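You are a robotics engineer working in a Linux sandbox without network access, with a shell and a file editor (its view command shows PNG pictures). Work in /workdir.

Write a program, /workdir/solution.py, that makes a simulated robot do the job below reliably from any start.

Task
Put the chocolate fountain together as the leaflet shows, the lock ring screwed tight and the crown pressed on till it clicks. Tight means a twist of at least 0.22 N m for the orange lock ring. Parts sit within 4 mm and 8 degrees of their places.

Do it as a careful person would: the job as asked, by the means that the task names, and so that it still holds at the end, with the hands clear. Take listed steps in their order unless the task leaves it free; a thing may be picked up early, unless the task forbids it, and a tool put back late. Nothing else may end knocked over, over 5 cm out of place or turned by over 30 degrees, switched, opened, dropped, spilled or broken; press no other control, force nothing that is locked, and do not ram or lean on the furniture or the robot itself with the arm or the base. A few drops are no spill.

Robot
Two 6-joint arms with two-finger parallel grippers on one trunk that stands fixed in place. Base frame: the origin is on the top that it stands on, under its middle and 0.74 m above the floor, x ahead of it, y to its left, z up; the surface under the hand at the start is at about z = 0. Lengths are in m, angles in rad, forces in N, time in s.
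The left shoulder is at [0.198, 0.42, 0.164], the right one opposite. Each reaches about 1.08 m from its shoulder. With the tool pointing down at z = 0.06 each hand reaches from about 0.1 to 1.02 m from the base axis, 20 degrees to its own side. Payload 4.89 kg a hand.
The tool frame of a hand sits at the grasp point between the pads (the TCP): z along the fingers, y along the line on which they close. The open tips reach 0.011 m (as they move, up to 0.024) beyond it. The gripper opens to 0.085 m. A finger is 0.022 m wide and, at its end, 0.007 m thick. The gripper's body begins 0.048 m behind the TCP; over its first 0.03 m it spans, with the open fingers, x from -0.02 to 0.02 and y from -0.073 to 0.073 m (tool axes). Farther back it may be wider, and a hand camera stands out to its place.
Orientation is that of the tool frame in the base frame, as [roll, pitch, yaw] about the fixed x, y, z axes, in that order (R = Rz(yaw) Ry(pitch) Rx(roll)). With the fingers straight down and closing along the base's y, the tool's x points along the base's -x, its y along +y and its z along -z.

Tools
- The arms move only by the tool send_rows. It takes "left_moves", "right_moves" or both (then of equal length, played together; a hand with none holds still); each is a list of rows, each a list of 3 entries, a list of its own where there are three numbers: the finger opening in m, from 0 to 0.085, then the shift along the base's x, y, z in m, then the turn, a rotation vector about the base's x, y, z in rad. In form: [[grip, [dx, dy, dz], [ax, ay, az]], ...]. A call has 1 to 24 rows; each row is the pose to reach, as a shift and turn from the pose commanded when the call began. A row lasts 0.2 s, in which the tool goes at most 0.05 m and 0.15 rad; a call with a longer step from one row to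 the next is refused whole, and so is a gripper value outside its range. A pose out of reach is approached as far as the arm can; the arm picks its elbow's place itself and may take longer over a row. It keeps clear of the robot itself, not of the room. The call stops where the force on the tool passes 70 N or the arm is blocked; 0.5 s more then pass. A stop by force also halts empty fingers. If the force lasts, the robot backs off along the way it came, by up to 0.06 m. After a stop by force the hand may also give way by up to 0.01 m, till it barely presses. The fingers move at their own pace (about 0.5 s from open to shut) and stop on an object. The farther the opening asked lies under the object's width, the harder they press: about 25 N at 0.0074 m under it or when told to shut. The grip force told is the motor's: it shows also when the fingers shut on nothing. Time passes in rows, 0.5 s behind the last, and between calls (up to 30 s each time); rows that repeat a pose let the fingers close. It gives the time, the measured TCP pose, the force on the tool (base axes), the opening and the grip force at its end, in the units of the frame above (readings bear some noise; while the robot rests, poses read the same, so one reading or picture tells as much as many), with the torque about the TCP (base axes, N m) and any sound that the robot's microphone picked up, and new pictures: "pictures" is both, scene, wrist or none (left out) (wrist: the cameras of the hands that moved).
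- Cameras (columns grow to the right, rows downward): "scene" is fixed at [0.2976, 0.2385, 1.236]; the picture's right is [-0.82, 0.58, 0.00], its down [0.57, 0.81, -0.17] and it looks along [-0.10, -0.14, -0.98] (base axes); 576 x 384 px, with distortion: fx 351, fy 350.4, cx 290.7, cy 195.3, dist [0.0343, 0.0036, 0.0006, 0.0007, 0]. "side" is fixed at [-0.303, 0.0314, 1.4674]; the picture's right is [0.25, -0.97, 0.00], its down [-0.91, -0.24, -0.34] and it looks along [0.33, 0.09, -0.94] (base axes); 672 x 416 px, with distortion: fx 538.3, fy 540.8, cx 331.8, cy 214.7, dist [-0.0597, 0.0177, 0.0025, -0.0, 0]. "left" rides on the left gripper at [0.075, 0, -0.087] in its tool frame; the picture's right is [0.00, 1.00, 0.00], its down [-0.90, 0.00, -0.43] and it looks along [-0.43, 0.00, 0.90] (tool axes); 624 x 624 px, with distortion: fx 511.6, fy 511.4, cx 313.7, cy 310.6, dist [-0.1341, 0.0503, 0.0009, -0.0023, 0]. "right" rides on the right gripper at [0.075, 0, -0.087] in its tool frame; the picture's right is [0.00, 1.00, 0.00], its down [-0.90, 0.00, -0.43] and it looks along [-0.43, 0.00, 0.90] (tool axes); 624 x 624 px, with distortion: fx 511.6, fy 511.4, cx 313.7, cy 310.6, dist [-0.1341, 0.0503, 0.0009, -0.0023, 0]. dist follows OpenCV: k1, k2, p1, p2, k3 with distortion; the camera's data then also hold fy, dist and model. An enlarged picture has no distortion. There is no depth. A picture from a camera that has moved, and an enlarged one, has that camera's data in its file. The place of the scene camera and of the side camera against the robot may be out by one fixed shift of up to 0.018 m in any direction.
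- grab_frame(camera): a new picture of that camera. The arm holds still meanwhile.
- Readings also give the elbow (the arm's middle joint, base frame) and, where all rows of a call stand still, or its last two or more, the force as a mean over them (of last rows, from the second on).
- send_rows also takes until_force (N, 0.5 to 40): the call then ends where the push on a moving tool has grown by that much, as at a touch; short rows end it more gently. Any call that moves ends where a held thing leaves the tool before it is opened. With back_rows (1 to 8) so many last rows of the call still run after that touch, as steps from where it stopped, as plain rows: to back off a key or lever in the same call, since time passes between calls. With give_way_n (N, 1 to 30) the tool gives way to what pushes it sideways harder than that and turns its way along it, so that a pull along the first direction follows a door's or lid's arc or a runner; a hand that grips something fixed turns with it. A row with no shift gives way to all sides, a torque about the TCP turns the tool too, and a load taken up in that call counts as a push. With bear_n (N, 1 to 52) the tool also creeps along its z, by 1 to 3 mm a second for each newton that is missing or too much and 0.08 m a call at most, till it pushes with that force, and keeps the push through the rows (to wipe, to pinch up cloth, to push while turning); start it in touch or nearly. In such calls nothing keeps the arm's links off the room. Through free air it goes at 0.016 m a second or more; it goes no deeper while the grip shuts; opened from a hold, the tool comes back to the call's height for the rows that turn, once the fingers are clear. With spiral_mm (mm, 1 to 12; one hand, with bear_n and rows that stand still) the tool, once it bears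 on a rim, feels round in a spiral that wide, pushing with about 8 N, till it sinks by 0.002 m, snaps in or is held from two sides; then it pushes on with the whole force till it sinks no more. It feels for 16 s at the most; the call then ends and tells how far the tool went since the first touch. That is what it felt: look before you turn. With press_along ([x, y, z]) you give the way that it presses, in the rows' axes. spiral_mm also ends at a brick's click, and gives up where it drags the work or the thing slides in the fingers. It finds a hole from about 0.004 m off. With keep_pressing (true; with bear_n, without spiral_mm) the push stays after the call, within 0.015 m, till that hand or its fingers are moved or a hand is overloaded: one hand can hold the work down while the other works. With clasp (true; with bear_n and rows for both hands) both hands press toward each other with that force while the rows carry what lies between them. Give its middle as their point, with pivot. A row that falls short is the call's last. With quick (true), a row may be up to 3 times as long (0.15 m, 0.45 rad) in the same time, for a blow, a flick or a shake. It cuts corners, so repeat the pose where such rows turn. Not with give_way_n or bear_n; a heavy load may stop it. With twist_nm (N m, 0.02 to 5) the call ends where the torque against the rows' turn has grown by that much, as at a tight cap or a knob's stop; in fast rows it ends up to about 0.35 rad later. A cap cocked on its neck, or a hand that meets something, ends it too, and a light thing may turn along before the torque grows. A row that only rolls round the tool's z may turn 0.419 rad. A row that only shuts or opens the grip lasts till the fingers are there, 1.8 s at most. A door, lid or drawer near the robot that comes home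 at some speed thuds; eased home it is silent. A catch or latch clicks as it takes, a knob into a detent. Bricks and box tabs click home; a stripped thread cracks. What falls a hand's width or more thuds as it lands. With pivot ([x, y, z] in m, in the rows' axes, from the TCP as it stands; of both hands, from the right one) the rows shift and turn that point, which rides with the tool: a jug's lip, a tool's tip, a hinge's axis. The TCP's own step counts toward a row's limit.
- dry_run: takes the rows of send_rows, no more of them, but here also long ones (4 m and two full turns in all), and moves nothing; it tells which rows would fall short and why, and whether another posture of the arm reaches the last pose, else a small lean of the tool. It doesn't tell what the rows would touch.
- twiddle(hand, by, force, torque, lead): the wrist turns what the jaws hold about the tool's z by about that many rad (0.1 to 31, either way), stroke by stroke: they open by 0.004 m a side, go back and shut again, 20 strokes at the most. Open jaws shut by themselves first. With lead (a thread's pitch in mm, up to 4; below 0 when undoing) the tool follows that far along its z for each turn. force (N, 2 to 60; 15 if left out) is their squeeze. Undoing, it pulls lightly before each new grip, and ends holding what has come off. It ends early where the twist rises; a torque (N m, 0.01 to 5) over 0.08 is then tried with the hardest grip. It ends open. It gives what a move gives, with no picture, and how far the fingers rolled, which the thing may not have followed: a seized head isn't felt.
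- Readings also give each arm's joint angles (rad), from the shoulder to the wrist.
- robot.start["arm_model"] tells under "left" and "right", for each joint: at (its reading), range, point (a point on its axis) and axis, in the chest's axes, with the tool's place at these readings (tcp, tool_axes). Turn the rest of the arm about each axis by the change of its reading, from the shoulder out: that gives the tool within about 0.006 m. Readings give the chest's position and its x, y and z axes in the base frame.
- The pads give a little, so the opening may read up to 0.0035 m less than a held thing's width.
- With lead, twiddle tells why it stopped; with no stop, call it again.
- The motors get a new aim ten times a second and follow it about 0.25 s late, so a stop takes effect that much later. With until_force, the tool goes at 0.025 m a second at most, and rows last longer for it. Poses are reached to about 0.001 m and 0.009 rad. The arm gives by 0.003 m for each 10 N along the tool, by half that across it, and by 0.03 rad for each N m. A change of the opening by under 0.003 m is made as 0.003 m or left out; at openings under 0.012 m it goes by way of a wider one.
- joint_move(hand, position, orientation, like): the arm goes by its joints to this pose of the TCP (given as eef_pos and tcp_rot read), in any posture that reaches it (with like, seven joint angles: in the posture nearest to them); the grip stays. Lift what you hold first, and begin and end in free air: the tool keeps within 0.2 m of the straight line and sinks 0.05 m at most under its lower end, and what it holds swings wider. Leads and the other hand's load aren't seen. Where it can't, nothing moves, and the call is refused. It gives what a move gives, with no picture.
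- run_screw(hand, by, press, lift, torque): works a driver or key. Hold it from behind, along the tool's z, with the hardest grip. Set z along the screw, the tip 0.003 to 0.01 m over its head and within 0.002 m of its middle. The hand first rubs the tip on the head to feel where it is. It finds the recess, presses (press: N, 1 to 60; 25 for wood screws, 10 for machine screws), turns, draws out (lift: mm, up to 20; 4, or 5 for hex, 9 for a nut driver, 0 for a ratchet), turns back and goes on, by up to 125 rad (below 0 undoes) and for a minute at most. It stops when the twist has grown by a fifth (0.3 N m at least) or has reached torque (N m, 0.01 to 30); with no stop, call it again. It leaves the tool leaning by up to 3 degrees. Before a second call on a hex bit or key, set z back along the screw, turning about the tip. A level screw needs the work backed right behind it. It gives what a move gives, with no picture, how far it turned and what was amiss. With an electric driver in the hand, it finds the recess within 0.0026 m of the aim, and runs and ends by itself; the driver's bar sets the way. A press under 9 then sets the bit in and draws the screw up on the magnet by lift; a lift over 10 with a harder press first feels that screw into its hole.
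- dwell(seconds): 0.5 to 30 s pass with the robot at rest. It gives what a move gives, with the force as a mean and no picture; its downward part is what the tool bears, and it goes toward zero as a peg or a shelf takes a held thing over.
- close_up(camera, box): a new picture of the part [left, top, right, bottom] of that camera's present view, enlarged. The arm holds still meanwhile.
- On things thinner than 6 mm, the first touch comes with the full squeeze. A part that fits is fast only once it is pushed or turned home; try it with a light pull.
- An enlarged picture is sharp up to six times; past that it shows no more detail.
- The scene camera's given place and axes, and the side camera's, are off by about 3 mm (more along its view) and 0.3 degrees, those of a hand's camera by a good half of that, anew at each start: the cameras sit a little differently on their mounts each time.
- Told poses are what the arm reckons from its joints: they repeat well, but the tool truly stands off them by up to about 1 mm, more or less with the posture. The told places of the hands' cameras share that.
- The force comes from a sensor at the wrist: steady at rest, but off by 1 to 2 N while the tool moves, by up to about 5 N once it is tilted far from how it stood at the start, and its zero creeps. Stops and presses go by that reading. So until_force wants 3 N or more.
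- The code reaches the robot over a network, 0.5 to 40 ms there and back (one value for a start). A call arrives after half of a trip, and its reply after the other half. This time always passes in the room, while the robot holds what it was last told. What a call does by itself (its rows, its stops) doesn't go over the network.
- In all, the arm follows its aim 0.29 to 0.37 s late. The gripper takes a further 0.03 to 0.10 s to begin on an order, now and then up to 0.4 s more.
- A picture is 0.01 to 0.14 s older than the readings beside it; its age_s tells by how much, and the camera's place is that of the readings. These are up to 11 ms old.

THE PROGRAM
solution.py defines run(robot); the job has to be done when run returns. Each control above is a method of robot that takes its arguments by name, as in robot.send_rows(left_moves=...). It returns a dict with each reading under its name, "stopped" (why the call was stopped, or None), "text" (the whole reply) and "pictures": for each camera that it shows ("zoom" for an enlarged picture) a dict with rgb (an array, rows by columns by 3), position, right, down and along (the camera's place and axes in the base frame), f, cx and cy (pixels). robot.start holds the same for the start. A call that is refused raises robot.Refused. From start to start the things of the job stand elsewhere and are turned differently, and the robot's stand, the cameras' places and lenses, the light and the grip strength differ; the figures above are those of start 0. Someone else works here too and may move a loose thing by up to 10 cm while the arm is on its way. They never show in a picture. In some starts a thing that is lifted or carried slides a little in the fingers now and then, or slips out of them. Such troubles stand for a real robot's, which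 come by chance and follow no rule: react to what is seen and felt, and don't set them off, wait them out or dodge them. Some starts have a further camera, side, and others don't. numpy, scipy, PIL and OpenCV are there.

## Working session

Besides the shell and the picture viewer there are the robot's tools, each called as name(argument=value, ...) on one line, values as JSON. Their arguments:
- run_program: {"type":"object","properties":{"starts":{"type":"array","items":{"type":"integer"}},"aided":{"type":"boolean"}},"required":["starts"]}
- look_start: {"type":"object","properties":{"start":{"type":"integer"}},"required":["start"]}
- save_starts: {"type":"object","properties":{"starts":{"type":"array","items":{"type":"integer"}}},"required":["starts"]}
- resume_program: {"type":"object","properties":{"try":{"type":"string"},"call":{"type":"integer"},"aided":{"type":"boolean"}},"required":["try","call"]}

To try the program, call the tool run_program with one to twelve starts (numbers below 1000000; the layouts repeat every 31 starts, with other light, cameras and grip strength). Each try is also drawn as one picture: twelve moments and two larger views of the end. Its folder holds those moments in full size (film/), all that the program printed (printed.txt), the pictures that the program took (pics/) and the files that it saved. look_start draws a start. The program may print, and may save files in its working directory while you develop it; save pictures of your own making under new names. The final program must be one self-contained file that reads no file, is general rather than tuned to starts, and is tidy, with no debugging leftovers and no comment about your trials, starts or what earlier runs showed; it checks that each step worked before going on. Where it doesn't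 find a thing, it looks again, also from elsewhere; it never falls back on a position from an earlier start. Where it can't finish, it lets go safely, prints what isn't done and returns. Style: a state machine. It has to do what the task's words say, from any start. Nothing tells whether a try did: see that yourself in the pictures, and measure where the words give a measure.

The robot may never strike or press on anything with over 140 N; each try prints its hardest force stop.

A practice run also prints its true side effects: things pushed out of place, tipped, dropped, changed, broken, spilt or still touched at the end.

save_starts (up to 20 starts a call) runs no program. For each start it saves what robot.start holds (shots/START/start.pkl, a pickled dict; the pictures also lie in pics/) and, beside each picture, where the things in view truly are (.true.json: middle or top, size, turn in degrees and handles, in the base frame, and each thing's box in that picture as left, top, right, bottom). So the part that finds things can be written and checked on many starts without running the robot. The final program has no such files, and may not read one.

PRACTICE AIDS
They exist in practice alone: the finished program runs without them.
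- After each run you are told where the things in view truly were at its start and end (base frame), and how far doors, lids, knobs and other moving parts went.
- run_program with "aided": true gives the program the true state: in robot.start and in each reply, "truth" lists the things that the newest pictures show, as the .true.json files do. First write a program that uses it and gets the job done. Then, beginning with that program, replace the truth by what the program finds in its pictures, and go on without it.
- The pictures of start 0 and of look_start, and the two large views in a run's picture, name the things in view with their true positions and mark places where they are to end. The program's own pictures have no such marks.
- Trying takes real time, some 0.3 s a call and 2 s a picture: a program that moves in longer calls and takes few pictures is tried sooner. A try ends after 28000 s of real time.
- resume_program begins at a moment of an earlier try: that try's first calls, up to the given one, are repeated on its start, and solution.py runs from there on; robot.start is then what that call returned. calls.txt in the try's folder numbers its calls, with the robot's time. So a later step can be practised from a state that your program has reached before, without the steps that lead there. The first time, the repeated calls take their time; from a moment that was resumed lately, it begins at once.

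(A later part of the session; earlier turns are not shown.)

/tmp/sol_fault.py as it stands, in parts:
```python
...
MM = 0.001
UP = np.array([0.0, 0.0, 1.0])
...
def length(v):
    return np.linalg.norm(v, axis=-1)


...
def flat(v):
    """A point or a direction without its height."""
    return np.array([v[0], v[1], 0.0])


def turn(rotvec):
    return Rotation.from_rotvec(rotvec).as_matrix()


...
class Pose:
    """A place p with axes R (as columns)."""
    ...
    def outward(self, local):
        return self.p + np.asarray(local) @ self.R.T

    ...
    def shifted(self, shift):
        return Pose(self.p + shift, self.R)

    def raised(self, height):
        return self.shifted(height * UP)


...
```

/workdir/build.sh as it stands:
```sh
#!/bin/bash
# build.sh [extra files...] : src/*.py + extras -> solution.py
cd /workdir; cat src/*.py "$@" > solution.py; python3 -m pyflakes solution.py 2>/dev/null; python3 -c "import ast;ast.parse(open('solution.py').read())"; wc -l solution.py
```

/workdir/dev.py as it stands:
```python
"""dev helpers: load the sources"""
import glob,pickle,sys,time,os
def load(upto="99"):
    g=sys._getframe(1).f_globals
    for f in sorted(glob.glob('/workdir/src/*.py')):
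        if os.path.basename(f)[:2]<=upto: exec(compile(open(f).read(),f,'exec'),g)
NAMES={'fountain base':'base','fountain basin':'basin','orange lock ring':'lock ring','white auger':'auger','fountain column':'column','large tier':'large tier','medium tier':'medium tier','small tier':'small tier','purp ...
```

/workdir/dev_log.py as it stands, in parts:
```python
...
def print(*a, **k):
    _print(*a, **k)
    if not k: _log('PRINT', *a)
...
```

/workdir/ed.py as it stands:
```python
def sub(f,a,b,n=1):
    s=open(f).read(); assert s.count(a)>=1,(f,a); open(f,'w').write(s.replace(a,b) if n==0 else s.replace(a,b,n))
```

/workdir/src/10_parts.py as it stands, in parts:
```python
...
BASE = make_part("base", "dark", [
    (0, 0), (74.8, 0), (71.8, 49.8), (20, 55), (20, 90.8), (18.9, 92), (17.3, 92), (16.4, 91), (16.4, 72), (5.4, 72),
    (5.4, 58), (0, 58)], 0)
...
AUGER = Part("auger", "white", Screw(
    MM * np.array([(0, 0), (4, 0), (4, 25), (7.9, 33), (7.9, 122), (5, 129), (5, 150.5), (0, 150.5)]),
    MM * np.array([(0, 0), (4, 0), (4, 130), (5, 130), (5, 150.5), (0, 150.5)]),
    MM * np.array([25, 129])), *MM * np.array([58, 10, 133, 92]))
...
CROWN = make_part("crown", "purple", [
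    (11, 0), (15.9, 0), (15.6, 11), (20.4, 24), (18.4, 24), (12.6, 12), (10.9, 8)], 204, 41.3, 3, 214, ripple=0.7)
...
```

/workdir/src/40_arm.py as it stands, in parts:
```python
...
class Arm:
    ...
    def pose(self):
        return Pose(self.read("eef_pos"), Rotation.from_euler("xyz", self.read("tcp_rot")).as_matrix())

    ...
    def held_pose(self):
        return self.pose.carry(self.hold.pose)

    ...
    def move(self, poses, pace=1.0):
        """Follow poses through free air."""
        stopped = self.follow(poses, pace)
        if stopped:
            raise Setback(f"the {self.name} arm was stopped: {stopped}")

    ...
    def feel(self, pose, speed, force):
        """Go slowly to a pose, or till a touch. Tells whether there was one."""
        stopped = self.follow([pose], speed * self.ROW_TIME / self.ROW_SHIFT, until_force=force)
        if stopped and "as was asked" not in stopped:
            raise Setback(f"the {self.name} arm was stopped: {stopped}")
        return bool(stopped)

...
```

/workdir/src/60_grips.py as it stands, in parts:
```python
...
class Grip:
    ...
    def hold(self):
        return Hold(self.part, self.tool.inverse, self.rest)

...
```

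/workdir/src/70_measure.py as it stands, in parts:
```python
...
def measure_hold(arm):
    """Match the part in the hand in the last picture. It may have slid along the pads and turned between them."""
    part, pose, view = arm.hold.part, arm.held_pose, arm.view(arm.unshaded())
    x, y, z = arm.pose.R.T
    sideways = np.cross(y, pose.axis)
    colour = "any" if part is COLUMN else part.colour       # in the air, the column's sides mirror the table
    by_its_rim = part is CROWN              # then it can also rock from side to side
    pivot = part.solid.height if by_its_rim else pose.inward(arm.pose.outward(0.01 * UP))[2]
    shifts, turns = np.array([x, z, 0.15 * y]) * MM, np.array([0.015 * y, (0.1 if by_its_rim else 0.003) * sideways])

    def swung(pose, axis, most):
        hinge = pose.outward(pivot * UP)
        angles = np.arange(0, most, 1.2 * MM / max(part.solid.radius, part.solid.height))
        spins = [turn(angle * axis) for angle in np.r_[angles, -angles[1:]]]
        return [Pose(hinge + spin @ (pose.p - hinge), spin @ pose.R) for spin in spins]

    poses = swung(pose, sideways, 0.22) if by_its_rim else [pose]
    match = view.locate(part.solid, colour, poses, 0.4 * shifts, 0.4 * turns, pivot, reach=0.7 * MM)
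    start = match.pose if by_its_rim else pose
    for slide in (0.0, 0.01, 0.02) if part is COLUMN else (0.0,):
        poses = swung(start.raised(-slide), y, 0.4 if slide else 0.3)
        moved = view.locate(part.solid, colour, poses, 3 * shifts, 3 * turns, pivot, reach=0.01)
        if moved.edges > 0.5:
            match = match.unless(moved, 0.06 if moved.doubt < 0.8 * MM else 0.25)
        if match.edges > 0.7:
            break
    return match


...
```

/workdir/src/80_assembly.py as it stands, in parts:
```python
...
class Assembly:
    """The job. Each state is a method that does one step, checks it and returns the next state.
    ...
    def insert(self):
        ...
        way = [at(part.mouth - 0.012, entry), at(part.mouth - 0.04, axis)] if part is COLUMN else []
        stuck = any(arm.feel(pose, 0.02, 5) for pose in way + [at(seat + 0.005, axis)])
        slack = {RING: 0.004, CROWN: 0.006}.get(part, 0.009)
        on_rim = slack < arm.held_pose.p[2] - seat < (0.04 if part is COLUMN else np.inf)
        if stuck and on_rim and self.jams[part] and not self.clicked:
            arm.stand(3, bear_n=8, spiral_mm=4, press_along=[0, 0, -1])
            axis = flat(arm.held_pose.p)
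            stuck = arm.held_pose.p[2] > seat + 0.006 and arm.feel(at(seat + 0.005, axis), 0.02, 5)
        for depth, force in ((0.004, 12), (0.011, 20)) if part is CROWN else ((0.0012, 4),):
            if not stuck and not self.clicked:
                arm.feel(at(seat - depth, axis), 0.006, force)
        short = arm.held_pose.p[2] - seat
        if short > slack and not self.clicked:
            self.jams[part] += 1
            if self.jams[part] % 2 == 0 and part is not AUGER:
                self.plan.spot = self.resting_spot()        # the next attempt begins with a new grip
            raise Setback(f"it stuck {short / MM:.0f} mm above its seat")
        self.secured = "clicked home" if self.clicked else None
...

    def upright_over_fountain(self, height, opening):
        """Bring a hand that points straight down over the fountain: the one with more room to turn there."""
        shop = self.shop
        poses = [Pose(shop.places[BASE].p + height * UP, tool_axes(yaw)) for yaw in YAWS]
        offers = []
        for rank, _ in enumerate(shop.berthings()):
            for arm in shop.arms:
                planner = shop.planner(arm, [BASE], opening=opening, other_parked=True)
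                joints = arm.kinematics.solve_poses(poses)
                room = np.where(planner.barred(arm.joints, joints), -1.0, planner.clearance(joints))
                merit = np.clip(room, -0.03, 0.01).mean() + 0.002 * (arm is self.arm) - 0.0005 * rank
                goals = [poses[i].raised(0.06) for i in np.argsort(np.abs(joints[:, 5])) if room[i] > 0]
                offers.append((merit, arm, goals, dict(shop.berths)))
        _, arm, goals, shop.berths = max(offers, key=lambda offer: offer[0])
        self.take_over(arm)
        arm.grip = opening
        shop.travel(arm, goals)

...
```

```bash
cd /workdir && grep -h "auger: it stuck" runs/*/printed.txt | sort | uniq -c; grep -l "auger: it stuck" runs/*/printed.txt; sed -n '/def move/,/def set_grip/p' src/40_arm.py; sed -n '/^class Hold/,/^class Arm/p' src/40_arm.py; cat dev_fault.py | head -40
```

```text
      1 auger: it stuck 10 mm above its seat
      1 auger: it stuck 12 mm above its seat
      1 auger: it stuck 13 mm above its seat
      2 auger: it stuck 14 mm above its seat
      1 auger: it stuck 16 mm above its seat
      2 auger: it stuck 3 mm above its seat
runs/018_start29/printed.txt
runs/040_start3/printed.txt
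runs/040_start641/printed.txt
runs/066_start24803/printed.txt
    def move(self, poses, pace=1.0):
        """Follow poses through free air."""
        stopped = self.follow(poses, pace)
        if stopped:
            raise Setback(f"the {self.name} arm was stopped: {stopped}")

    def rise(self, height, pace):
        """Go straight up by a height, or as far as the arm gets."""
        poses = [self.pose.raised(rise) for rise in np.linspace(0, height, 11)[1:]]
        reachable = np.isfinite(self.kinematics.solve_poses(poses)[:, 0]).cumprod().sum()
        if reachable:
            with suppress(FellShort):
                self.move(poses[:reachable], pace)

    def feel(self, pose, speed, force):
        """Go slowly to a pose, or till a touch. Tells whether there was one."""
        stopped = self.follow([pose], speed * self.ROW_TIME / self.ROW_SHIFT, until_force=force)
        if stopped and "as was asked" not in stopped:
            raise Setback(f"the {self.name} arm was stopped: {stopped}")
        return bool(stopped)

    def unshaded(self):
        """The mask of those pixels that neither the fingers nor what they hold can hide."""
        shade = np.zeros(self.lens.shape, np.uint8)
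        for corners in finger_blocks(self.opening):
            pixels = self.lens.project(self.mount.inward(corners))
            cv2.fillConvexPoly(shade, cv2.convexHull(np.round(pixels).astype(np.int32)), 1)
        shade[[0, -1]] = shade[:, [0, -1]] = 1
        return cv2.dilate(shade, np.ones((7, 7))) == 0

    def enlarged(self, coarse_mask):
        """A mask over the camera's rays as one over its pixels, with a margin."""
        mask = cv2.dilate(coarse_mask.reshape(self.rays.shape[:2]).astype(np.uint8), np.ones((3, 3)))
        return cv2.resize(mask, self.lens.shape[::-1], interpolation=cv2.INTER_NEAREST) > 0

    def past_load(self):
        """The mask of those pixels that look past, or through the bore of, the part in the hand."""
        if self.hold is None:
            return np.ones(self.lens.shape, bool)
        camera = self.hold.pose.relate(self.mount)
        far = camera.outward(0.4 * self.rays.reshape(-1, 3))
        pieces = [self.hold.part.solid.blocks(camera.p, piece) for piece in np.array_split(far, 12)]
        return ~self.enlarged(np.concatenate(pieces))

    def view(self, clear):
        """The picture of the last reply."""
        return View(self.lens, self.pose.carry(self.mount), self.reply["pictures"][self.name]["rgb"], clear)

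    def gazing(self, point, distance, yaw, slant):
        """The tool pose from which the camera looks at a point, slanting forward from the vertical."""
        axes = tool_axes(yaw, slant - GAZE)
        return Pose(point - distance * tool_axes(yaw, slant)[:, 2] - axes @ self.mount.p, axes)
class Hold:
    """A part between the fingers."""
    part: Part
    pose: Pose                  # its pose in the tool frame
    rest: Pose                  # the pose in which it is to be put down, were that at the origin

    @property
    def by_rim(self):
        """Is it pinched by its wall, rather than gripped across its axis?"""
        return abs(self.pose.axis[1]) > 0.5

    def spheres(self):
        """Spheres (x, y, z, radius) that cover the part, in the tool frame."""
        solid = self.part.solid
        if solid.slender:
            radius = solid.radius
            centres = np.linspace(radius, solid.height - radius, 9)[:, None] * UP
        else:
            radius = solid.height / 2
            centres = (solid.radius - 0.7 * radius) * circle(16) + radius * UP
        return np.column_stack([self.pose.outward(centres), np.full(len(centres), radius)])

    def tool_for(self, foot, yaw):
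        """The tool pose, with this heading, that holds the part as it would rest on a point."""
        tool = self.rest.carry(self.pose.inverse)
        return Pose(foot, turn((yaw - np.arctan2(-tool.R[0, 1], tool.R[1, 1])) * UP)).carry(tool)

    def shortfall(self):
        """How far above its seat a tier has to be let go, lest the hand meet the top of the column."""
        if self.part.mouth < COLUMN.seat + COLUMN.solid.height - MM:
            return 0.0
        outline = np.concatenate(np.linspace(UNDERSIDE[:-1], UNDERSIDE[1:], 30))
        points = self.pose.inward(np.insert(outline, 1, 0.0, axis=1))
        lowest = points[length(points[:, :2]) < 0.016, 2].min(initial=1.0)
        return max(self.part.mouth + 3 * MM - lowest - self.part.seat, 0.0)


def camera_of(picture):
    axes = np.stack([picture["right"], picture["down"], picture["along"]], axis=1)
    return Pose(np.array(picture["position"], float), Rotation.from_matrix(axes).as_matrix())


class Arm:


# ======== fault injection (dev only)
_FA = {}
def _once(key):
    if key in _FA.get('todo', ()): _FA['todo'].remove(key); _print('INJECT', key, 'call', _R[0].n); return True
_grasp = Assembly.grasp
def _grasp2(self):
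    nxt = _grasp(self); arm, part, rng = self.arm, self.part, _FA['rng']
    if _once('flip ' + part.name):
        shop = self.shop; here = arm.held_pose.p; ch = Chooser(shop, part)
        spots = ch.free_spots(0.07); spots = spots[np.argsort(length(spots - flat(here)))][:40]
        goals = []
        for _ in range(3000):
            tool = arm.hold.tool_for(np.zeros(3), rng.uniform(0, 6.3)); R = turn(rng.choice([-1, 1]) * rng.uniform(1.85, 2.05) * tool.R[:, 1])
            goals.append(Pose(spots[rng.integers(len(spots))] + (part.solid.radius + rng.uniform(.012, .025) + (.066 - part.solid.radius) * 1.0) * UP, R).carry(tool))
        pl = shop.planner(arm, opening=.08); goals = [g for g, c in zip(goals, pl.clearance_of(goals)) if c > 0.001]; n = [len(goals)]
        goals = [g for g, c in zip(goals, ch.cramp(pl, [g.shifted(-.05 * g.axis) for g in goals], straight_up(.07))) if c < 9] if goals else []; n.append(len(goals))
        goals = [g for g, c in zip(goals, ch.clutter(.08, goals, ORIGIN)) if c < 0.05] if goals else []; n.append(len(goals))
        try: shop.travel(arm, goals[:25])
        except Setback: _print('no way to flip', n, len(spots), np.degrees(arm.pose.lean)); return nxt
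        arm.set_grip(self.plan.grip.opening); arm.stand(3); arm.move([arm.pose.shifted(-0.05 * arm.pose.axis + 0.06 * UP)], 0.2); arm.set_grip(0)
        raise Setback('injected slip')
    if _once('prop ' + part.name):
        shop = self.shop; r = part.solid.radius
        props = [(q.p, p.solid.radius * .8, p.solid.height) for p, q in shop.places.items() if p in TIERS]
        if part in TIERS:
            b = _FA['block']; way = turn(np.radians(b['yaw']) * UP)[:, 0]
            props = props[:1] + [(flat(b['centre']) + s * way, .028, .03) for s in (-.035, 0, .035)]
        goals = []; posts = shop.posts()
        for _ in range(1500):
            c, pr, h = props[rng.integers(len(props))]; d = circle(90)[rng.integers(90)]
            spot = flat(c) + d * (pr + r * rng.uniform(.45, .8))
            far = length(posts[:, :2] - c[:2]) > .01
            if (length(posts[far, :2] - spot[:2]) - posts[far, 2]).min() < r + .015: continue
            if not shop.table.at(shop.table.bare, np.array([spot, spot + r * d, spot + .7 * r * np.cross(UP, d), spot - .7 * r * np.cross(UP, d)])).all(): continue
            goals.append(arm.hold.tool_for(spot + (h + .03) * UP, rng.uniform(0, 6.3)))
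        goals = [g for g, c in zip(goals, shop.planner(arm, opening=.08).clearance_of(goals)) if c > 0.005][:10] if goals else []
        try: shop.travel(arm, goals)
        except Setback: _print('no way to prop', len(goals)); return nxt
```

```bash
cd /workdir && cat runs/040_start3/printed.txt runs/040_start641/printed.txt | grep -i "auger"; cat runs/0[2-6]*/log.txt | grep "measure_hold auger" | sed -E 's/.* e=(\S+) c=\S+ d=(\S+) .*moved=(\[.*\]) lean=(\S+).*/\2 \1 \3 \4/' | sort -rn | head -12
```

```text
['jam auger', 'jam column', 'jam column', 'jam lock ring', 'jam lock ring', 'loosen']
INJECT jam auger call 150
auger: it stuck 14 mm above its seat
auger: it stuck 13 mm above its seat
auger: fitted, +1.7 mm from its seat, leaning by 0.8 degrees
['jam auger', 'jam basin', 'jam basin', 'jam large tier', 'jam large tier', 'loosen']
INJECT jam auger call 152
auger: it stuck 14 mm above its seat
auger: it stuck 12 mm above its seat
auger: it stuck 10 mm above its seat
auger: fitted, +0.4 mm from its seat, leaning by 5.4 degrees
2.50 0.48 [ 13.9 -42.    2.1] 14.7
2.47 0.78 [-38.3 -36.4   4.7] 18.0
2.09 0.58 [ 2.  -1.9 -5.8] 1.7
1.94 0.67 [-1.2  0.1 -0.7] 2.8
1.92 0.61 [ 0.4  0.3 -7.6] 4.4
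1.90 0.64 [-0.7 -0.1  0.5] 102.8
1.83 0.50 [ 0.2 -0.2  6.6] 94.0
1.82 0.66 [ 2.9  0.4 -0.4] 3.4
1.79 0.67 [-1.5  3.6  3.2] 3.8
1.76 0.75 [-0.9 -0.   0.7] 0.8
1.69 0.76 [-1.9  1.3  3.3] 1.8
1.68 0.76 [-0.  -0.7  8. ] 0.6
```

```bash
cd /workdir && grep -H "measure_hold auger" runs/0[2-6]*/log.txt | grep -E "d=(2\.|1\.[5-9])" | sed -E 's#runs/(.*)/log.txt: *fit.([0-9]+) measure_hold auger#\1:\2#' | cut -c1-190; grep -A14 "d=2.50" $(grep -l "measure_hold auger.*d=2.50" runs/*/log.txt) | cut -c1-200 | head -30
```

```text
020_start124:24 e=0.58 c=0.31 d=2.09 p=[208.  132.1 106.3] moved=[ 2.  -1.9 -5.8] lean=1.7 true_err [ 4.  -3.  -6.3] tilt 0
020_start127:24 e=0.67 c=0.03 d=1.79 p=[313.8 -38.7 116. ] moved=[-1.5  3.6  3.2] lean=3.8 true_err [ 0.1 -0.5  3.3] tilt 0
020_start132:24 e=0.75 c=0.28 d=1.76 p=[407.4 213.2 113.1] moved=[-0.9 -0.   0.7] lean=0.8 true_err [0.4 0.  0.6] tilt 0
020_start134:26 e=0.66 c=0.56 d=1.82 p=[234.6 228.8 111.8] moved=[ 2.9  0.4 -0.4] lean=3.4 true_err [-2.9 -0.1 -0.9] tilt 0
020_start135:44 e=0.61 c=-0.03 d=1.92 p=[351.   28.9 104.2] moved=[ 0.4  0.3 -7.6] lean=4.4 true_err [-4.6 -1.7 -7.5] tilt 0
020_start141:28 e=0.52 c=0.21 d=1.66 p=[375.  156.7 109.9] moved=[-3.6 14.3 -2. ] lean=8.7 true_err [-0.4  1.5 -1.5] tilt 1
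020_start148:30 e=0.48 c=-0.28 d=2.50 p=[357.4 -20.8 113.6] moved=[ 13.9 -42.    2.1] lean=14.7 true_err [  8.3 -23.7  -0.4] tilt 0
020_start154:27 e=0.76 c=0.27 d=1.68 p=[342.1 207.5 120. ] moved=[-0.  -0.7  8. ] lean=0.6 true_err [ 0.7 -1.1  8.5] tilt 0
020_start26:23 e=0.67 c=0.26 d=1.94 p=[230.5 148.8 111.9] moved=[-1.2  0.1 -0.7] lean=2.8 true_err [ 1.8 -0.8 -0.7] tilt 0
020_start29:31 e=0.76 c=0.05 d=1.69 p=[100.6 202.1 115.3] moved=[-1.9  1.3  3.3] lean=1.8 true_err [ 0.6 -0.2  2.7] tilt 1
026_start1:32 e=0.50 c=0.60 d=1.83 p=[335.  232.2  99.6] moved=[ 0.2 -0.2  6.6] lean=94.0 true_err [ 0.5 -0.5  2.3] tilt 92
031_start27:28 e=0.64 c=0.32 d=1.90 p=[414.8 140.8  94.3] moved=[-0.7 -0.1  0.5] lean=102.8 true_err [ -0.5   0.3 -16.4] tilt 90
040_start3:44 e=0.73 c=-0.23 d=1.54 p=[314.7 -40.6 103.5] moved=[-1.   0.  -9.3] lean=0.5 true_err [0.8 1.  3.7] tilt 0
066_start24803:12 e=0.78 c=0.75 d=2.47 p=[389.5 -21.2 116.2] moved=[-38.3 -36.4   4.7] lean=18.0 
   fit#30 measure_hold auger e=0.48 c=-0.28 d=2.50 p=[357.4 -20.8 113.6] moved=[ 13.9 -42.    2.1] lean=14.7 true_err [  8.3 -23.7  -0.4] tilt 0
   fit#31 match_fountain fountain e=0.91 c=0.71 d=0.21 p=[342.4  20.1   0. ] moved=[-1.2 -1.1  0. ] lean=0.0 true_err [ 0.4 -0.9  0. ] tilt 0
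== insert auger t=290.0 call=95 cpu=35 
  96 t=291.7  r3 [0,[-0.7,-1.3,-11.4]]  -> [342.2,23.7,259.4] [3.14,0.159,1.831] F[0.0,-0.2,-1.0] M[0.02,-0.01,0.0] w0.01 g40.8  
  97 t=294.8  r12 [0,[-0.6,-0.2,-37.2]] {'until_force': 5} -> [341.8,23.2,222.5] [3.138,0.155,1.831] F[0.7,0.9,0.0] M[0.08,0.09,-0.01] w0.01 g40.9  
  98 t=297.0  r8 [0,[-0.2,0.3,-6.6]] {'until_force': 4} -> [342.3,23.5,217.0] [-3.14,0.155,1.831] F[1.3,-0.6,2.2] M[0.03,-0.04,-0.01] w0.01 g41.0  
  99 t=298.2  r2 [34,[0.0,0.0,0.0]]  -> [341.4,23.8,215.8] [-3.14,0.155,1.831] F[0.3,0.5,-0.9] M[-0.09,0.02,-0.01] w0.0343 g0.1  
  100 t=300.0  r6 [34,[0.0,0.0,60.0]]  -> [341.2,23.6,275.5] [-3.14,0.155,1.831] F[-0.2,0.4,-1.2] M[-0.08,-0.03,0.0] w0.0343 g0.0  
== inspect auger t=300.0 call=100 cpu=35 
  101 t=302.1  r7 [34,[-36.8,61.5,23.3]]  -> [304.4,85.8,298.9] [3.14,0.581,2.091] F[-1.1,0.9,-1.7] M[-0.22,-0.24,0.01] w0.0343 g0.1  
  102 t=302.9  r1 [34,[0.0,0.0,0.0]] {'pictures': 'wrist'} -> [304.3,85.7,298.7] [-3.141,0.58,2.091] F[-1.2,0.6,-1.4] M[-0.14,-0.24,0.05] w0.0343 g0.0  
   fit#32 measure_fitted auger e=0.74 c=0.38 d=0.94 p=[342.3  19.9  57.8] moved=[-0.2 -0.2 -0.2] lean=1.6 true_err [ 0.1 -0.4 -0.7] tilt 1
PRINT auger: fitted, -0.2 mm and 1.6 degrees off its seat
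== choose auger t=302.9 call=102 cpu=37 
== approach column t=302.9 call=102 cpu=38 right tilt 9 gap 0.012 at [0.471 0.073 0.137] spot None
```

```bash
cd /workdir && python - <<'E'
from ed import sub
sub('src/70_measure.py','''        if moved.edges > 0.5:
''','''        if moved.edges > 0.5 and moved.doubt < 1.6 * MM:
''')
f='src/80_assembly.py'
sub(f,'''        for depth, force in ((0.004, 12), (0.011, 20)) if part is CROWN else ((0.0012, 4),):
''','''        if stuck and part is AUGER and slack < arm.held_pose.p[2] - seat < 0.02 and self.probe():
            axis, stuck = flat(arm.held_pose.p), False
        for depth, force in ((0.004, 12), (0.011, 20)) if part is CROWN else ((0.0012, 4),):
''')
sub(f,'''    def upright_over_fountain(self, height, opening):
''','''    def probe(self):
        """Feel for the auger's hole to both sides, as it may have swung between the pads. Tells if it went in."""
        arm = self.arm
        start, ahead = arm.pose, np.cross(arm.pose.R[:, 1], UP)
        for offset in np.outer([2, 4, 6, 8, 10], [MM, -MM]).ravel():
            tool = start.shifted(offset * ahead)
            arm.move([Pose(arm.pose.p, tool.R).raised(0.006), tool.raised(0.006)], 0.1)
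            if not arm.feel(tool.raised(-0.008), 0.01, 5):
                return True
        return False

    def upright_over_fountain(self, height, opening):
''')
E
sed -n '/def send/,/def move/p' src/40_arm.py; ./build.sh dev_log.py dev_r64.py
```

```text
    def send(self, rows, **options):
        """Send a row for each of these tool poses. Tells why the call was stopped, if it was."""
        start = self.pose
        moves = [[self.grip, np.round(row.p - start.p, 5).tolist(), np.round(rotvec_of(row.R @ start.R.T), 5).tolist()]
                 for row in rows]
        self.reply = self.robot.send_rows(**{f"{self.name}_moves": moves}, **options)
        self.sounds += str(self.reply.get("heard") or "")
        return self.reply["stopped"]

    def stand(self, rows, **options):
        return self.send([self.pose] * rows, **options)

        self.grip = float(np.clip(opening, 0, FULL_OPENING))
        self.stand(2)

    def calls_along(self, poses, pace):
        """The rows of each call on the way through the poses. Each call starts and ends gently."""
        poses = [self.pose] + poses
        places = np.array([pose.p for pose in poses])
        axes = Rotation.from_matrix([pose.R for pose in poses])
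        legs = np.maximum(length(np.diff(places, axis=0)) / self.ROW_SHIFT,
                          (axes[1:] * axes[:-1].inv()).magnitude() / self.ROW_TURN)
        gone = np.r_[0, np.cumsum(legs / pace + 1e-6)]
        ends = np.linspace(0, gone[-1], int(gone[-1] / (self.ROWS - 4)) + 2)
        for begin, end in zip(ends, ends[1:]):
            count = int(end - begin) + (3 if end - begin > 0.5 else 1)
            speeds = np.minimum(np.minimum(np.arange(1, count + 1), np.arange(count, 0, -1)), 2)
            marks = np.minimum(begin + (end - begin) * np.cumsum(speeds) / speeds.sum(), end)
            spots = np.column_stack([np.interp(marks, gone, places[:, i]) for i in range(3)])
            yield [Pose(*row) for row in zip(spots, Slerp(gone, axes)(marks).as_matrix())]

    def follow(self, poses, pace=1.0, **options):
        """Go through the poses in turn. Tells why it was stopped, if it was."""
        way = [self.pose]
        for rows in self.calls_along(poses, pace):
            stopped = self.send(rows, **options)
            way += rows
            if stopped and "passed its limit" in stopped:
                self.retreat(way)
            if stopped:
                return stopped
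            if length(self.pose.p - rows[-1].p) > 0.008 or self.pose.angle_to(rows[-1]) > 0.05:
                self.retreat(way)
                raise FellShort(f"the {self.name} arm fell short of its aim")
        return None

    def retreat(self, way):
        """Remember where on its way the arm could not go on, and go back a little."""
        here = np.argmin([length(pose.p - self.pose.p) + 0.3 * pose.angle_to(self.pose) for pose in way])
        onward = np.nan_to_num(self.kinematics.solve_poses(way[:here + 4][-1:])[0] - self.joints)
        self.shunned.append(self.joints + Planner.SHUN * unit(onward))
        for rows in self.calls_along(way[max(here - 2, 0):here + 1][::-1], 0.5):
            self.send(rows)

    def move(self, poses, pace=1.0):
2530 solution.py
```

resume_program(try="062_start24803", call=116)

```text
start 24803: the program ran to its end; ended at 674 s after 140 calls; force stops 0; side effects: none; picture: runs/067_start24803/film.png
truly, at the start (base frame, m): fountain base middle [0.314, -0.042, 0.046], turned -52.0 degrees; fountain basin middle [0.111, 0.209, 0.016], turned 57.0 degrees; white auger middle [0.439, -0.349, 0.082], turned -95.0 degrees; fountain column middle [0.11, -0.187, 0.071], turned 61.0 degrees; large tier middle [0.303, -0.285, 0.018], turned -170.0 degrees; medium tier middle [0.409, -0.497, 0.017], turned 110.0 degrees; small tier middle [0.224, -0.477, 0.015], turned -60.0 degrees; orange lock ring middle [0.415, 0.243, 0.007], turned -85.0 degrees; purple crown middle [0.465, -0.069, 0.012], turned 6.0 degrees; leaflet middle [0.665, -0.021, 0.133], turned -82.0 degrees; drying block middle [0.443, -0.314, 0.015], turned -95.0 degrees; milk pan middle [0.68, -0.61, 0.049], turned -90.0 degrees
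truly, at the end (base frame, m): fountain base middle [0.314, -0.041, 0.046], turned -55.0 degrees; fountain basin middle [0.314, -0.042, 0.071], turned 54.0 degrees; fountain column middle [0.314, -0.041, 0.143], turned 68.0 degrees; large tier middle [0.314, -0.041, 0.121], turned -141.0 degrees; medium tier middle [0.314, -0.041, 0.154], turned -176.0 degrees; small tier middle [0.314, -0.041, 0.184], turned 27.0 degrees; orange lock ring middle [0.314, -0.041, 0.084], turned -140.0 degrees; purple crown middle [0.314, -0.041, 0.216], turned 23.0 degrees
auger: fitted, -0.3 mm from its seat, leaning by 3.9 degrees
column: fitted, +0.1 mm from its seat, leaning by 0.1 degrees
large tier: fitted, +0.5 mm from its seat, leaning by 0.3 degrees
medium tier: fitted, +0.3 mm from its seat, leaning by 0.3 degrees
small tier: fitted, +0.5 mm from its seat, leaning by 0.8 degrees
crown: it has moved
crown: clicked home, -0.1 mm from its seat, leaning by 0.1 degrees
The fountain is put together.
```

```bash
cd /workdir && sed -n '/== align auger/,/== choose/p' runs/067_start24803/log.txt | cut -c1-230 | head -40
```

```text
== align auger t=438.1 call=34 cpu=17 
  35 t=439.0  r1 [0,[0.0,0.0,0.0]] {'pictures': 'wrist'} -> [383.5,80.5,265.0] [3.14,-0.906,-2.09] F[-1.8,0.1,-0.1] M[0.03,-0.18,0.24] w0.0097 g32.6  
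   fit#10 measure_hold auger e=0.24 c=1.00 d=0.46 p=[372.7  62.  112.3] moved=[-0.4 -0.7  0. ] lean=0.1 
   fit#11 match_fountain fountain e=0.89 c=0.68 d=0.31 p=[314.  -41.1  -0.1] moved=[ 0.5  0.1 -0.1] lean=0.0 
== insert auger t=439.0 call=35 cpu=17 
  36 t=443.0  r13 [0,[-59.2,-103.6,-12.3]]  -> [324.2,-22.7,252.9] [3.14,-0.908,-2.089] F[-2.1,0.3,0.2] M[0.03,-0.19,0.25] w0.0097 g32.7  
  37 t=446.0  r12 [0,[0.1,-0.4,-37.2]] {'until_force': 5} -> [324.2,-22.9,215.8] [3.14,-0.908,-2.089] F[-1.7,0.5,-0.3] M[-0.05,-0.13,0.25] w0.0097 g33.0  
  38 t=447.6  r8 [0,[0.1,-0.2,-6.3]] {'until_force': 4} -> [324.3,-22.9,214.6] [3.14,-0.909,-2.091] F[-2.3,-0.4,0.5] M[-0.04,-0.16,0.24] w0.0097 g32.9 stopped in row 5 (right hand): the force on the tool changed by as much as was 
  39 t=448.8  r2 [34,[0.0,0.0,0.0]]  -> [324.3,-22.9,214.6] [3.14,-0.909,-2.091] F[-2.2,0.0,-0.1] M[0.03,-0.17,0.23] w0.0344 g0.1  
  40 t=450.6  r6 [34,[0.0,0.0,60.0]]  -> [324.4,-23.5,274.8] [3.139,-0.907,-2.091] F[-2.0,0.1,-0.3] M[-0.02,-0.15,0.25] w0.0344 g0.1  
== inspect auger t=450.6 call=40 cpu=17 
  41 t=454.5  r16 [34,[-31.3,-89.9,21.6]]  -> [293.2,-113.2,296.3] [3.136,0.578,-1.833] F[0.4,-0.2,1.1] M[-0.06,0.07,0.07] w0.0344 g0.0  
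  42 t=455.3  r1 [34,[0.0,0.0,0.0]] {'pictures': 'wrist'} -> [293.1,-113.2,296.1] [3.136,0.578,-1.835] F[0.5,-0.1,1.1] M[-0.07,0.09,0.08] w0.0344 g0.0  
   fit#12 match_fountain fountain e=0.74 c=0.82 d=0.27 p=[313.9 -41.    0. ] moved=[-0.1  0.2  0. ] lean=0.0 
   fit#13 measure_fitted auger e=0.72 c=0.52 d=0.91 p=[313.8 -41.2  57.7] moved=[-0.2 -0.1 -0.3] lean=3.9 
PRINT auger: fitted, -0.3 mm from its seat, leaning by 3.9 degrees
== choose auger t=455.3 call=42 cpu=22 
```

```bash
cd /workdir && cat > dev_swing.py <<'E'


_ins = Assembly.insert
_SW = {}
def _ins2(self):
    if self.part is AUGER and not _SW:
        arm = self.arm
        rng = np.random.default_rng(int(abs(self.shop.places[BASE].p[0]) * 1e6))
        _SW['d'] = d = rng.choice([-1, 1]) * rng.uniform(3.5, 9) * MM
        spin = turn(d / 0.14 * np.array([0, 1.0, 0])); h = arm.hold.pose; hinge = h.outward(0.14 * UP)
        arm.hold.pose = Pose(hinge + spin @ (h.p - hinge), spin @ h.R)
        print('INJECT swing mm', round(d / MM, 1))
    return _ins(self)
_ins2.__name__ = 'insert'
Assembly.insert = _ins2
_pr = Assembly.probe
def _pr2(self):
    p0 = self.arm.pose.p; ok = _pr(self); print('probe', ok, round(length(flat(self.arm.pose.p - p0)) / MM, 1)); return ok
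Assembly.probe = _pr2
_ch = Assembly.choose
def _ch2(self):
    return None if AUGER in self.shop.fitted or self.setbacks[AUGER] > 3 else _ch(self)
Assembly.choose = _ch2
Assembly.search = lambda self: None
E
./build.sh dev_log.py dev_r64.py dev_swing.py
```

```text
2554 solution.py
```

resume_program(try="062_start24803", call=116)

```text
start 24803: the program ran to its end; ended at 430 s after 32 calls; force stops 0; side effects: none; picture: runs/068_start24803/film.png
truly, at the start (base frame, m): fountain base middle [0.314, -0.042, 0.046], turned -52.0 degrees; fountain basin middle [0.111, 0.209, 0.016], turned 57.0 degrees; white auger middle [0.439, -0.349, 0.082], turned -95.0 degrees; fountain column middle [0.11, -0.187, 0.071], turned 61.0 degrees; large tier middle [0.303, -0.285, 0.018], turned -170.0 degrees; medium tier middle [0.409, -0.497, 0.017], turned 110.0 degrees; small tier middle [0.224, -0.477, 0.015], turned -60.0 degrees; orange lock ring middle [0.415, 0.243, 0.007], turned -85.0 degrees; purple crown middle [0.465, -0.069, 0.012], turned 6.0 degrees; leaflet middle [0.665, -0.021, 0.133], turned -82.0 degrees; drying block middle [0.443, -0.314, 0.015], turned -95.0 degrees; milk pan middle [0.68, -0.61, 0.049], turned -90.0 degrees
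truly, at the end (base frame, m): fountain base middle [0.314, -0.041, 0.046], turned -55.0 degrees; fountain basin middle [0.314, -0.042, 0.071], turned 54.0 degrees; white auger middle [0.474, -0.072, 0.008], turned -6.0 degrees; fountain column middle [0.11, -0.187, 0.071], turned 61.0 degrees; large tier middle [0.303, -0.285, 0.018], turned -170.0 degrees; medium tier middle [0.409, -0.497, 0.017], turned 110.0 degrees; small tier middle [0.224, -0.477, 0.015], turned -60.0 degrees; orange lock ring middle [0.314, -0.041, 0.084], turned -140.0 degrees; purple crown middle [0.451, -0.068, 0.012], turned 12.0 degrees; drying block middle [0.443, -0.314, 0.015], turned -95.0 degrees; leaflet middle [0.665, -0.021, 0.133], turned -82.0 degrees
auger: it is not where it was
```

```bash
cd /workdir && ./build.sh dev_log.py dev_swing.py
```

```text
2532 solution.py
```

run_program(starts=[24801,24805,24808,24809])

```text
start 24801: the program ran to its end; ended at 319 s after 105 calls; force stops 0; side effects: none; picture: runs/069_start24801/film.png
truly, at the start (base frame, m): fountain base middle [0.238, 0.095, 0.046], turned 60.0 degrees; fountain basin middle [0.344, 0.343, 0.016], turned 153.0 degrees; white auger middle [0.479, -0.062, 0.082], turned -86.0 degrees; fountain column middle [0.259, -0.238, 0.071], turned 139.0 degrees; large tier middle [0.213, -0.122, 0.018], turned -91.0 degrees; medium tier middle [0.365, -0.347, 0.017], turned 174.0 degrees; small tier middle [0.062, -0.275, 0.015], turned -16.0 degrees; orange lock ring middle [0.198, 0.55, 0.007], turned 44.0 degrees; purple crown middle [0.078, 0.235, 0.012], turned 20.0 degrees; leaflet middle [0.643, 0.143, 0.133], turned -95.0 degrees; milk pan middle [0.63, -0.46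, 0.049], turned -90.0 degrees; drying block middle [0.476, -0.026, 0.015], turned -86.0 degrees
truly, at the end (base frame, m): fountain base middle [0.237, 0.096, 0.046], turned 59.0 degrees; fountain basin middle [0.237, 0.096, 0.071], turned 108.0 degrees; white auger middle [0.23, 0.092, 0.133], turned -86.0 degrees; fountain column middle [0.259, -0.238, 0.071], turned 139.0 degrees; large tier middle [0.213, -0.122, 0.018], turned -91.0 degrees; medium tier middle [0.365, -0.347, 0.017], turned 174.0 degrees; small tier middle [0.062, -0.275, 0.015], turned -16.0 degrees; orange lock ring middle [0.237, 0.096, 0.084], turned -87.0 degrees; purple crown middle [0.078, 0.235, 0.012], turned 20.0 degrees; drying block middle [0.476, -0.026, 0.015], turned -86.0 degrees
basin: fitted, +0.1 mm from its seat, leaning by 0.2 degrees
lock ring: screwed tight with 0.39 N m, -0.5 mm from its seat, leaning by 0.7 degrees
INJECT swing mm 7.3
probe True 4.2
auger: fitted, +0.6 mm from its seat, leaning by 6.3 degrees

start 24805: the program ran to its end; ended at 316 s after 105 calls; force stops 0; side effects: none; picture: runs/069_start24805/film.png
truly, at the start (base frame, m): fountain base middle [0.203, -0.004, 0.046], turned -69.0 degrees; fountain basin middle [0.125, 0.221, 0.016], turned -20.0 degrees; white auger middle [0.448, -0.246, 0.082], turned -98.0 degrees; fountain column middle [0.435, -0.005, 0.071], turned 178.0 degrees; large tier middle [0.28, -0.188, 0.018], turned 1.0 degrees; medium tier middle [0.41, -0.369, 0.017], turned 136.0 degrees; small tier middle [0.228, -0.404, 0.015], turned -175.0 degrees; orange lock ring middle [0.446, 0.278, 0.007], turned -11.0 degrees; purple crown middle [0.438, 0.074, 0.012], turned 86.0 degrees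; leaflet middle [0.638, -0.086, 0.133], turned -88.0 degrees; milk pan middle [0.63, -0.56, 0.049], turned -90.0 degrees; drying block middle [0.453, -0.21, 0.015], turned -98.0 degrees
truly, at the end (base frame, m): fountain base middle [0.202, -0.004, 0.046], turned -69.0 degrees; fountain basin middle [0.202, -0.004, 0.071], turned -35.0 degrees; white auger middle [0.196, -0.003, 0.133], turned -85.0 degrees; fountain column middle [0.435, -0.005, 0.071], turned 178.0 degrees; large tier middle [0.28, -0.188, 0.018], turned 1.0 degrees; medium tier middle [0.41, -0.369, 0.017], turned 136.0 degrees; small tier middle [0.228, -0.404, 0.015], turned -175.0 degrees; orange lock ring middle [0.202, -0.004, 0.084], turned -65.0 degrees; purple crown middle [0.438, 0.074, 0.012], turned 86.0 degrees; milk pan middle [0.63, -0.56, 0.049], turned -90.0 degrees
basin: fitted, +0.3 mm from its seat, leaning by 0.2 degrees
lock ring: screwed tight with 0.41 N m, -0.2 mm from its seat, leaning by 0.7 degrees
INJECT swing mm 8.5
probe True 6.1
auger: fitted, +2.9 mm from its seat, leaning by 6.6 degrees

start 24808: the program ran to its end; ended at 136 s after 37 calls; force stops 0; side effects: none; picture: runs/069_start24808/film.png
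truly, at the start (base frame, m): fountain base middle [0.407, 0.215, 0.046], turned -88.0 degrees; fountain basin middle [0.369, 0.45, 0.016], turned 16.0 degrees; white auger middle [0.404, -0.026, 0.082], turned -97.0 degrees; fountain column middle [0.501, -0.088, 0.071], turned 15.0 degrees; large tier middle [0.281, -0.038, 0.018], turned 3.0 degrees; medium tier middle [0.382, -0.301, 0.017], turned 133.0 degrees; small tier middle [0.116, -0.058, 0.015], turned -75.0 degrees; orange lock ring middle [0.179, 0.486, 0.007], turned 5.0 degrees; purple crown middle [0.234, 0.216, 0.012], turned 139.0 degrees; drying block middle [0.409, 0.01, 0.015], turned -97.0 degrees; leaflet middle [0.666, 0.233, 0.133], turned -82.0 degrees; milk pan middle [0.68, -0.36, 0.049], turned -90.0 degrees
truly, at the end (base frame, m): fountain base middle [0.407, 0.215, 0.046], turned -88.0 degrees; fountain basin middle [0.384, 0.535, 0.016], turned 16.0 degrees; white auger middle [0.404, -0.026, 0.082], turned -97.0 degrees; fountain column middle [0.501, -0.088, 0.071], turned 15.0 degrees; large tier middle [0.281, -0.038, 0.018], turned 3.0 degrees; medium tier middle [0.382, -0.301, 0.017], turned 133.0 degrees; small tier middle [0.116, -0.058, 0.015], turned -75.0 degrees; orange lock ring middle [0.179, 0.486, 0.007], turned 5.0 degrees; purple crown middle [0.234, 0.216, 0.012], turned 139.0 degrees; leaflet middle [0.666, 0.233, 0.133], turned -82.0 degrees
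basin: the fingers met something on their way down
basin: it is not where it was

start 24809: the program ran to its end; ended at 304 s after 104 calls; force stops 0; side effects: none; picture: runs/069_start24809/film.png
truly, at the start (base frame, m): fountain base middle [0.326, 0.129, 0.046], turned 153.0 degrees; fountain basin middle [0.266, 0.401, 0.016], turned -147.0 degrees; white auger middle [0.472, -0.126, 0.082], turned -107.0 degrees; fountain column middle [0.483, 0.281, 0.071], turned 44.0 degrees; large tier middle [0.331, -0.075, 0.018], turned -114.0 degrees; medium tier middle [0.43, -0.283, 0.017], turned 124.0 degrees; small tier middle [0.151, -0.191, 0.015], turned 63.0 degrees; orange lock ring middle [0.516, 0.447, 0.007], turned -50.0 degrees; purple crown middle [0.498, 0.081, 0.012], turned 60.0 degrees; leaflet middle [0.676, 0.239, 0.133], turned -88.0 degrees; drying block middle [0.483, -0.092, 0.015], turned -107.0 degrees; milk pan middle [0.68, -0.41, 0.049], turned -90.0 degrees
truly, at the end (base frame, m): fountain base middle [0.325, 0.13, 0.046], turned 153.0 degrees; fountain basin middle [0.325, 0.129, 0.071], turned 153.0 degrees; white auger middle [0.326, 0.129, 0.134], turned -93.0 degrees; fountain column middle [0.483, 0.281, 0.071], turned 44.0 degrees; large tier middle [0.331, -0.075, 0.018], turned -114.0 degrees; medium tier middle [0.43, -0.283, 0.017], turned 124.0 degrees; small tier middle [0.151, -0.191, 0.015], turned 63.0 degrees; orange lock ring middle [0.325, 0.13, 0.084], turned -102.0 degrees; purple crown middle [0.498, 0.081, 0.012], turned 60.0 degrees; drying block middle [0.483, -0.091, 0.015], turned -107.0 degrees
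basin: fitted, +0.9 mm from its seat, leaning by 0.1 degrees
lock ring: screwed tight with 0.38 N m, +0.3 mm from its seat, leaning by 0.7 degrees
INJECT swing mm -5.0
probe True 4.0
auger: fitted, +0.1 mm from its seat, leaning by 0.2 degrees
```

```bash
cd /workdir && grep -n "fit#\|^==\|PRINT" runs/068_start24803/log.txt | cut -c1-200 | tail -16; N=$(grep -c "fit#" runs/068_start24803/log.txt); python show.py 068_start24803:$((N-2)) 068_start24803:$((N-1)) 068_start24803:$((N-1))f
```

```text
1:== survey auger t=0 call=0 cpu=0 
14:   fit#0 locate_resting auger e=0.68 c=0.72 d=0.34 p=[ 465.9 -144.     7.9] moved=[4.1 0.7 0. ] lean=90.0 
15:   fit#1 locate_resting auger e=0.64 c=0.80 d=2.58 p=[478.1   6.6  22.9] moved=[-1.6  1.8 15. ] lean=96.2 
17:== choose auger t=381.1 call=12 cpu=9 
22:   fit#2 match_fountain fountain e=0.84 c=0.79 d=0.15 p=[312.3 -42.4  -0.5] moved=[-1.7 -1.4 -0.5] lean=0.0 
25:   fit#3 match_fountain fountain e=0.89 c=0.79 d=0.29 p=[314.8 -42.8  -0.5] moved=[ 0.8 -1.8 -0.5] lean=0.0 
28:   fit#4 match_fountain fountain e=0.87 c=0.88 d=0.14 p=[315.1 -40.1  -0.7] moved=[ 1.1  0.9 -0.7] lean=0.0 
31:   fit#5 match_fountain fountain e=0.91 c=0.85 d=0.28 p=[312.7 -39.7  -0.7] moved=[-1.3  1.3 -0.7] lean=0.0 
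33:== approach auger t=412.4 call=22 cpu=11 left tilt 60 gap 0.012 at [ 0.467 -0.145  0.027] spot None
37:   fit#6 locate_resting auger e=0.48 c=0.82 d=0.32 p=[482.8   2.9   7.9] moved=[  4.7  -3.6 -15. ] lean=90.0 
38:== reach auger t=420.8 call=25 cpu=12 
42:   fit#7 locate_resting auger e=0.35 c=0.79 d=0.23 p=[482.4   3.    7.9] moved=[-0.4  0.1 -0. ] lean=90.0 
43:PRINT auger: it is not where it was
44:== recover auger t=426.3 call=28 cpu=12 
47:== end t=429.9 calls=30 cpu=12
```

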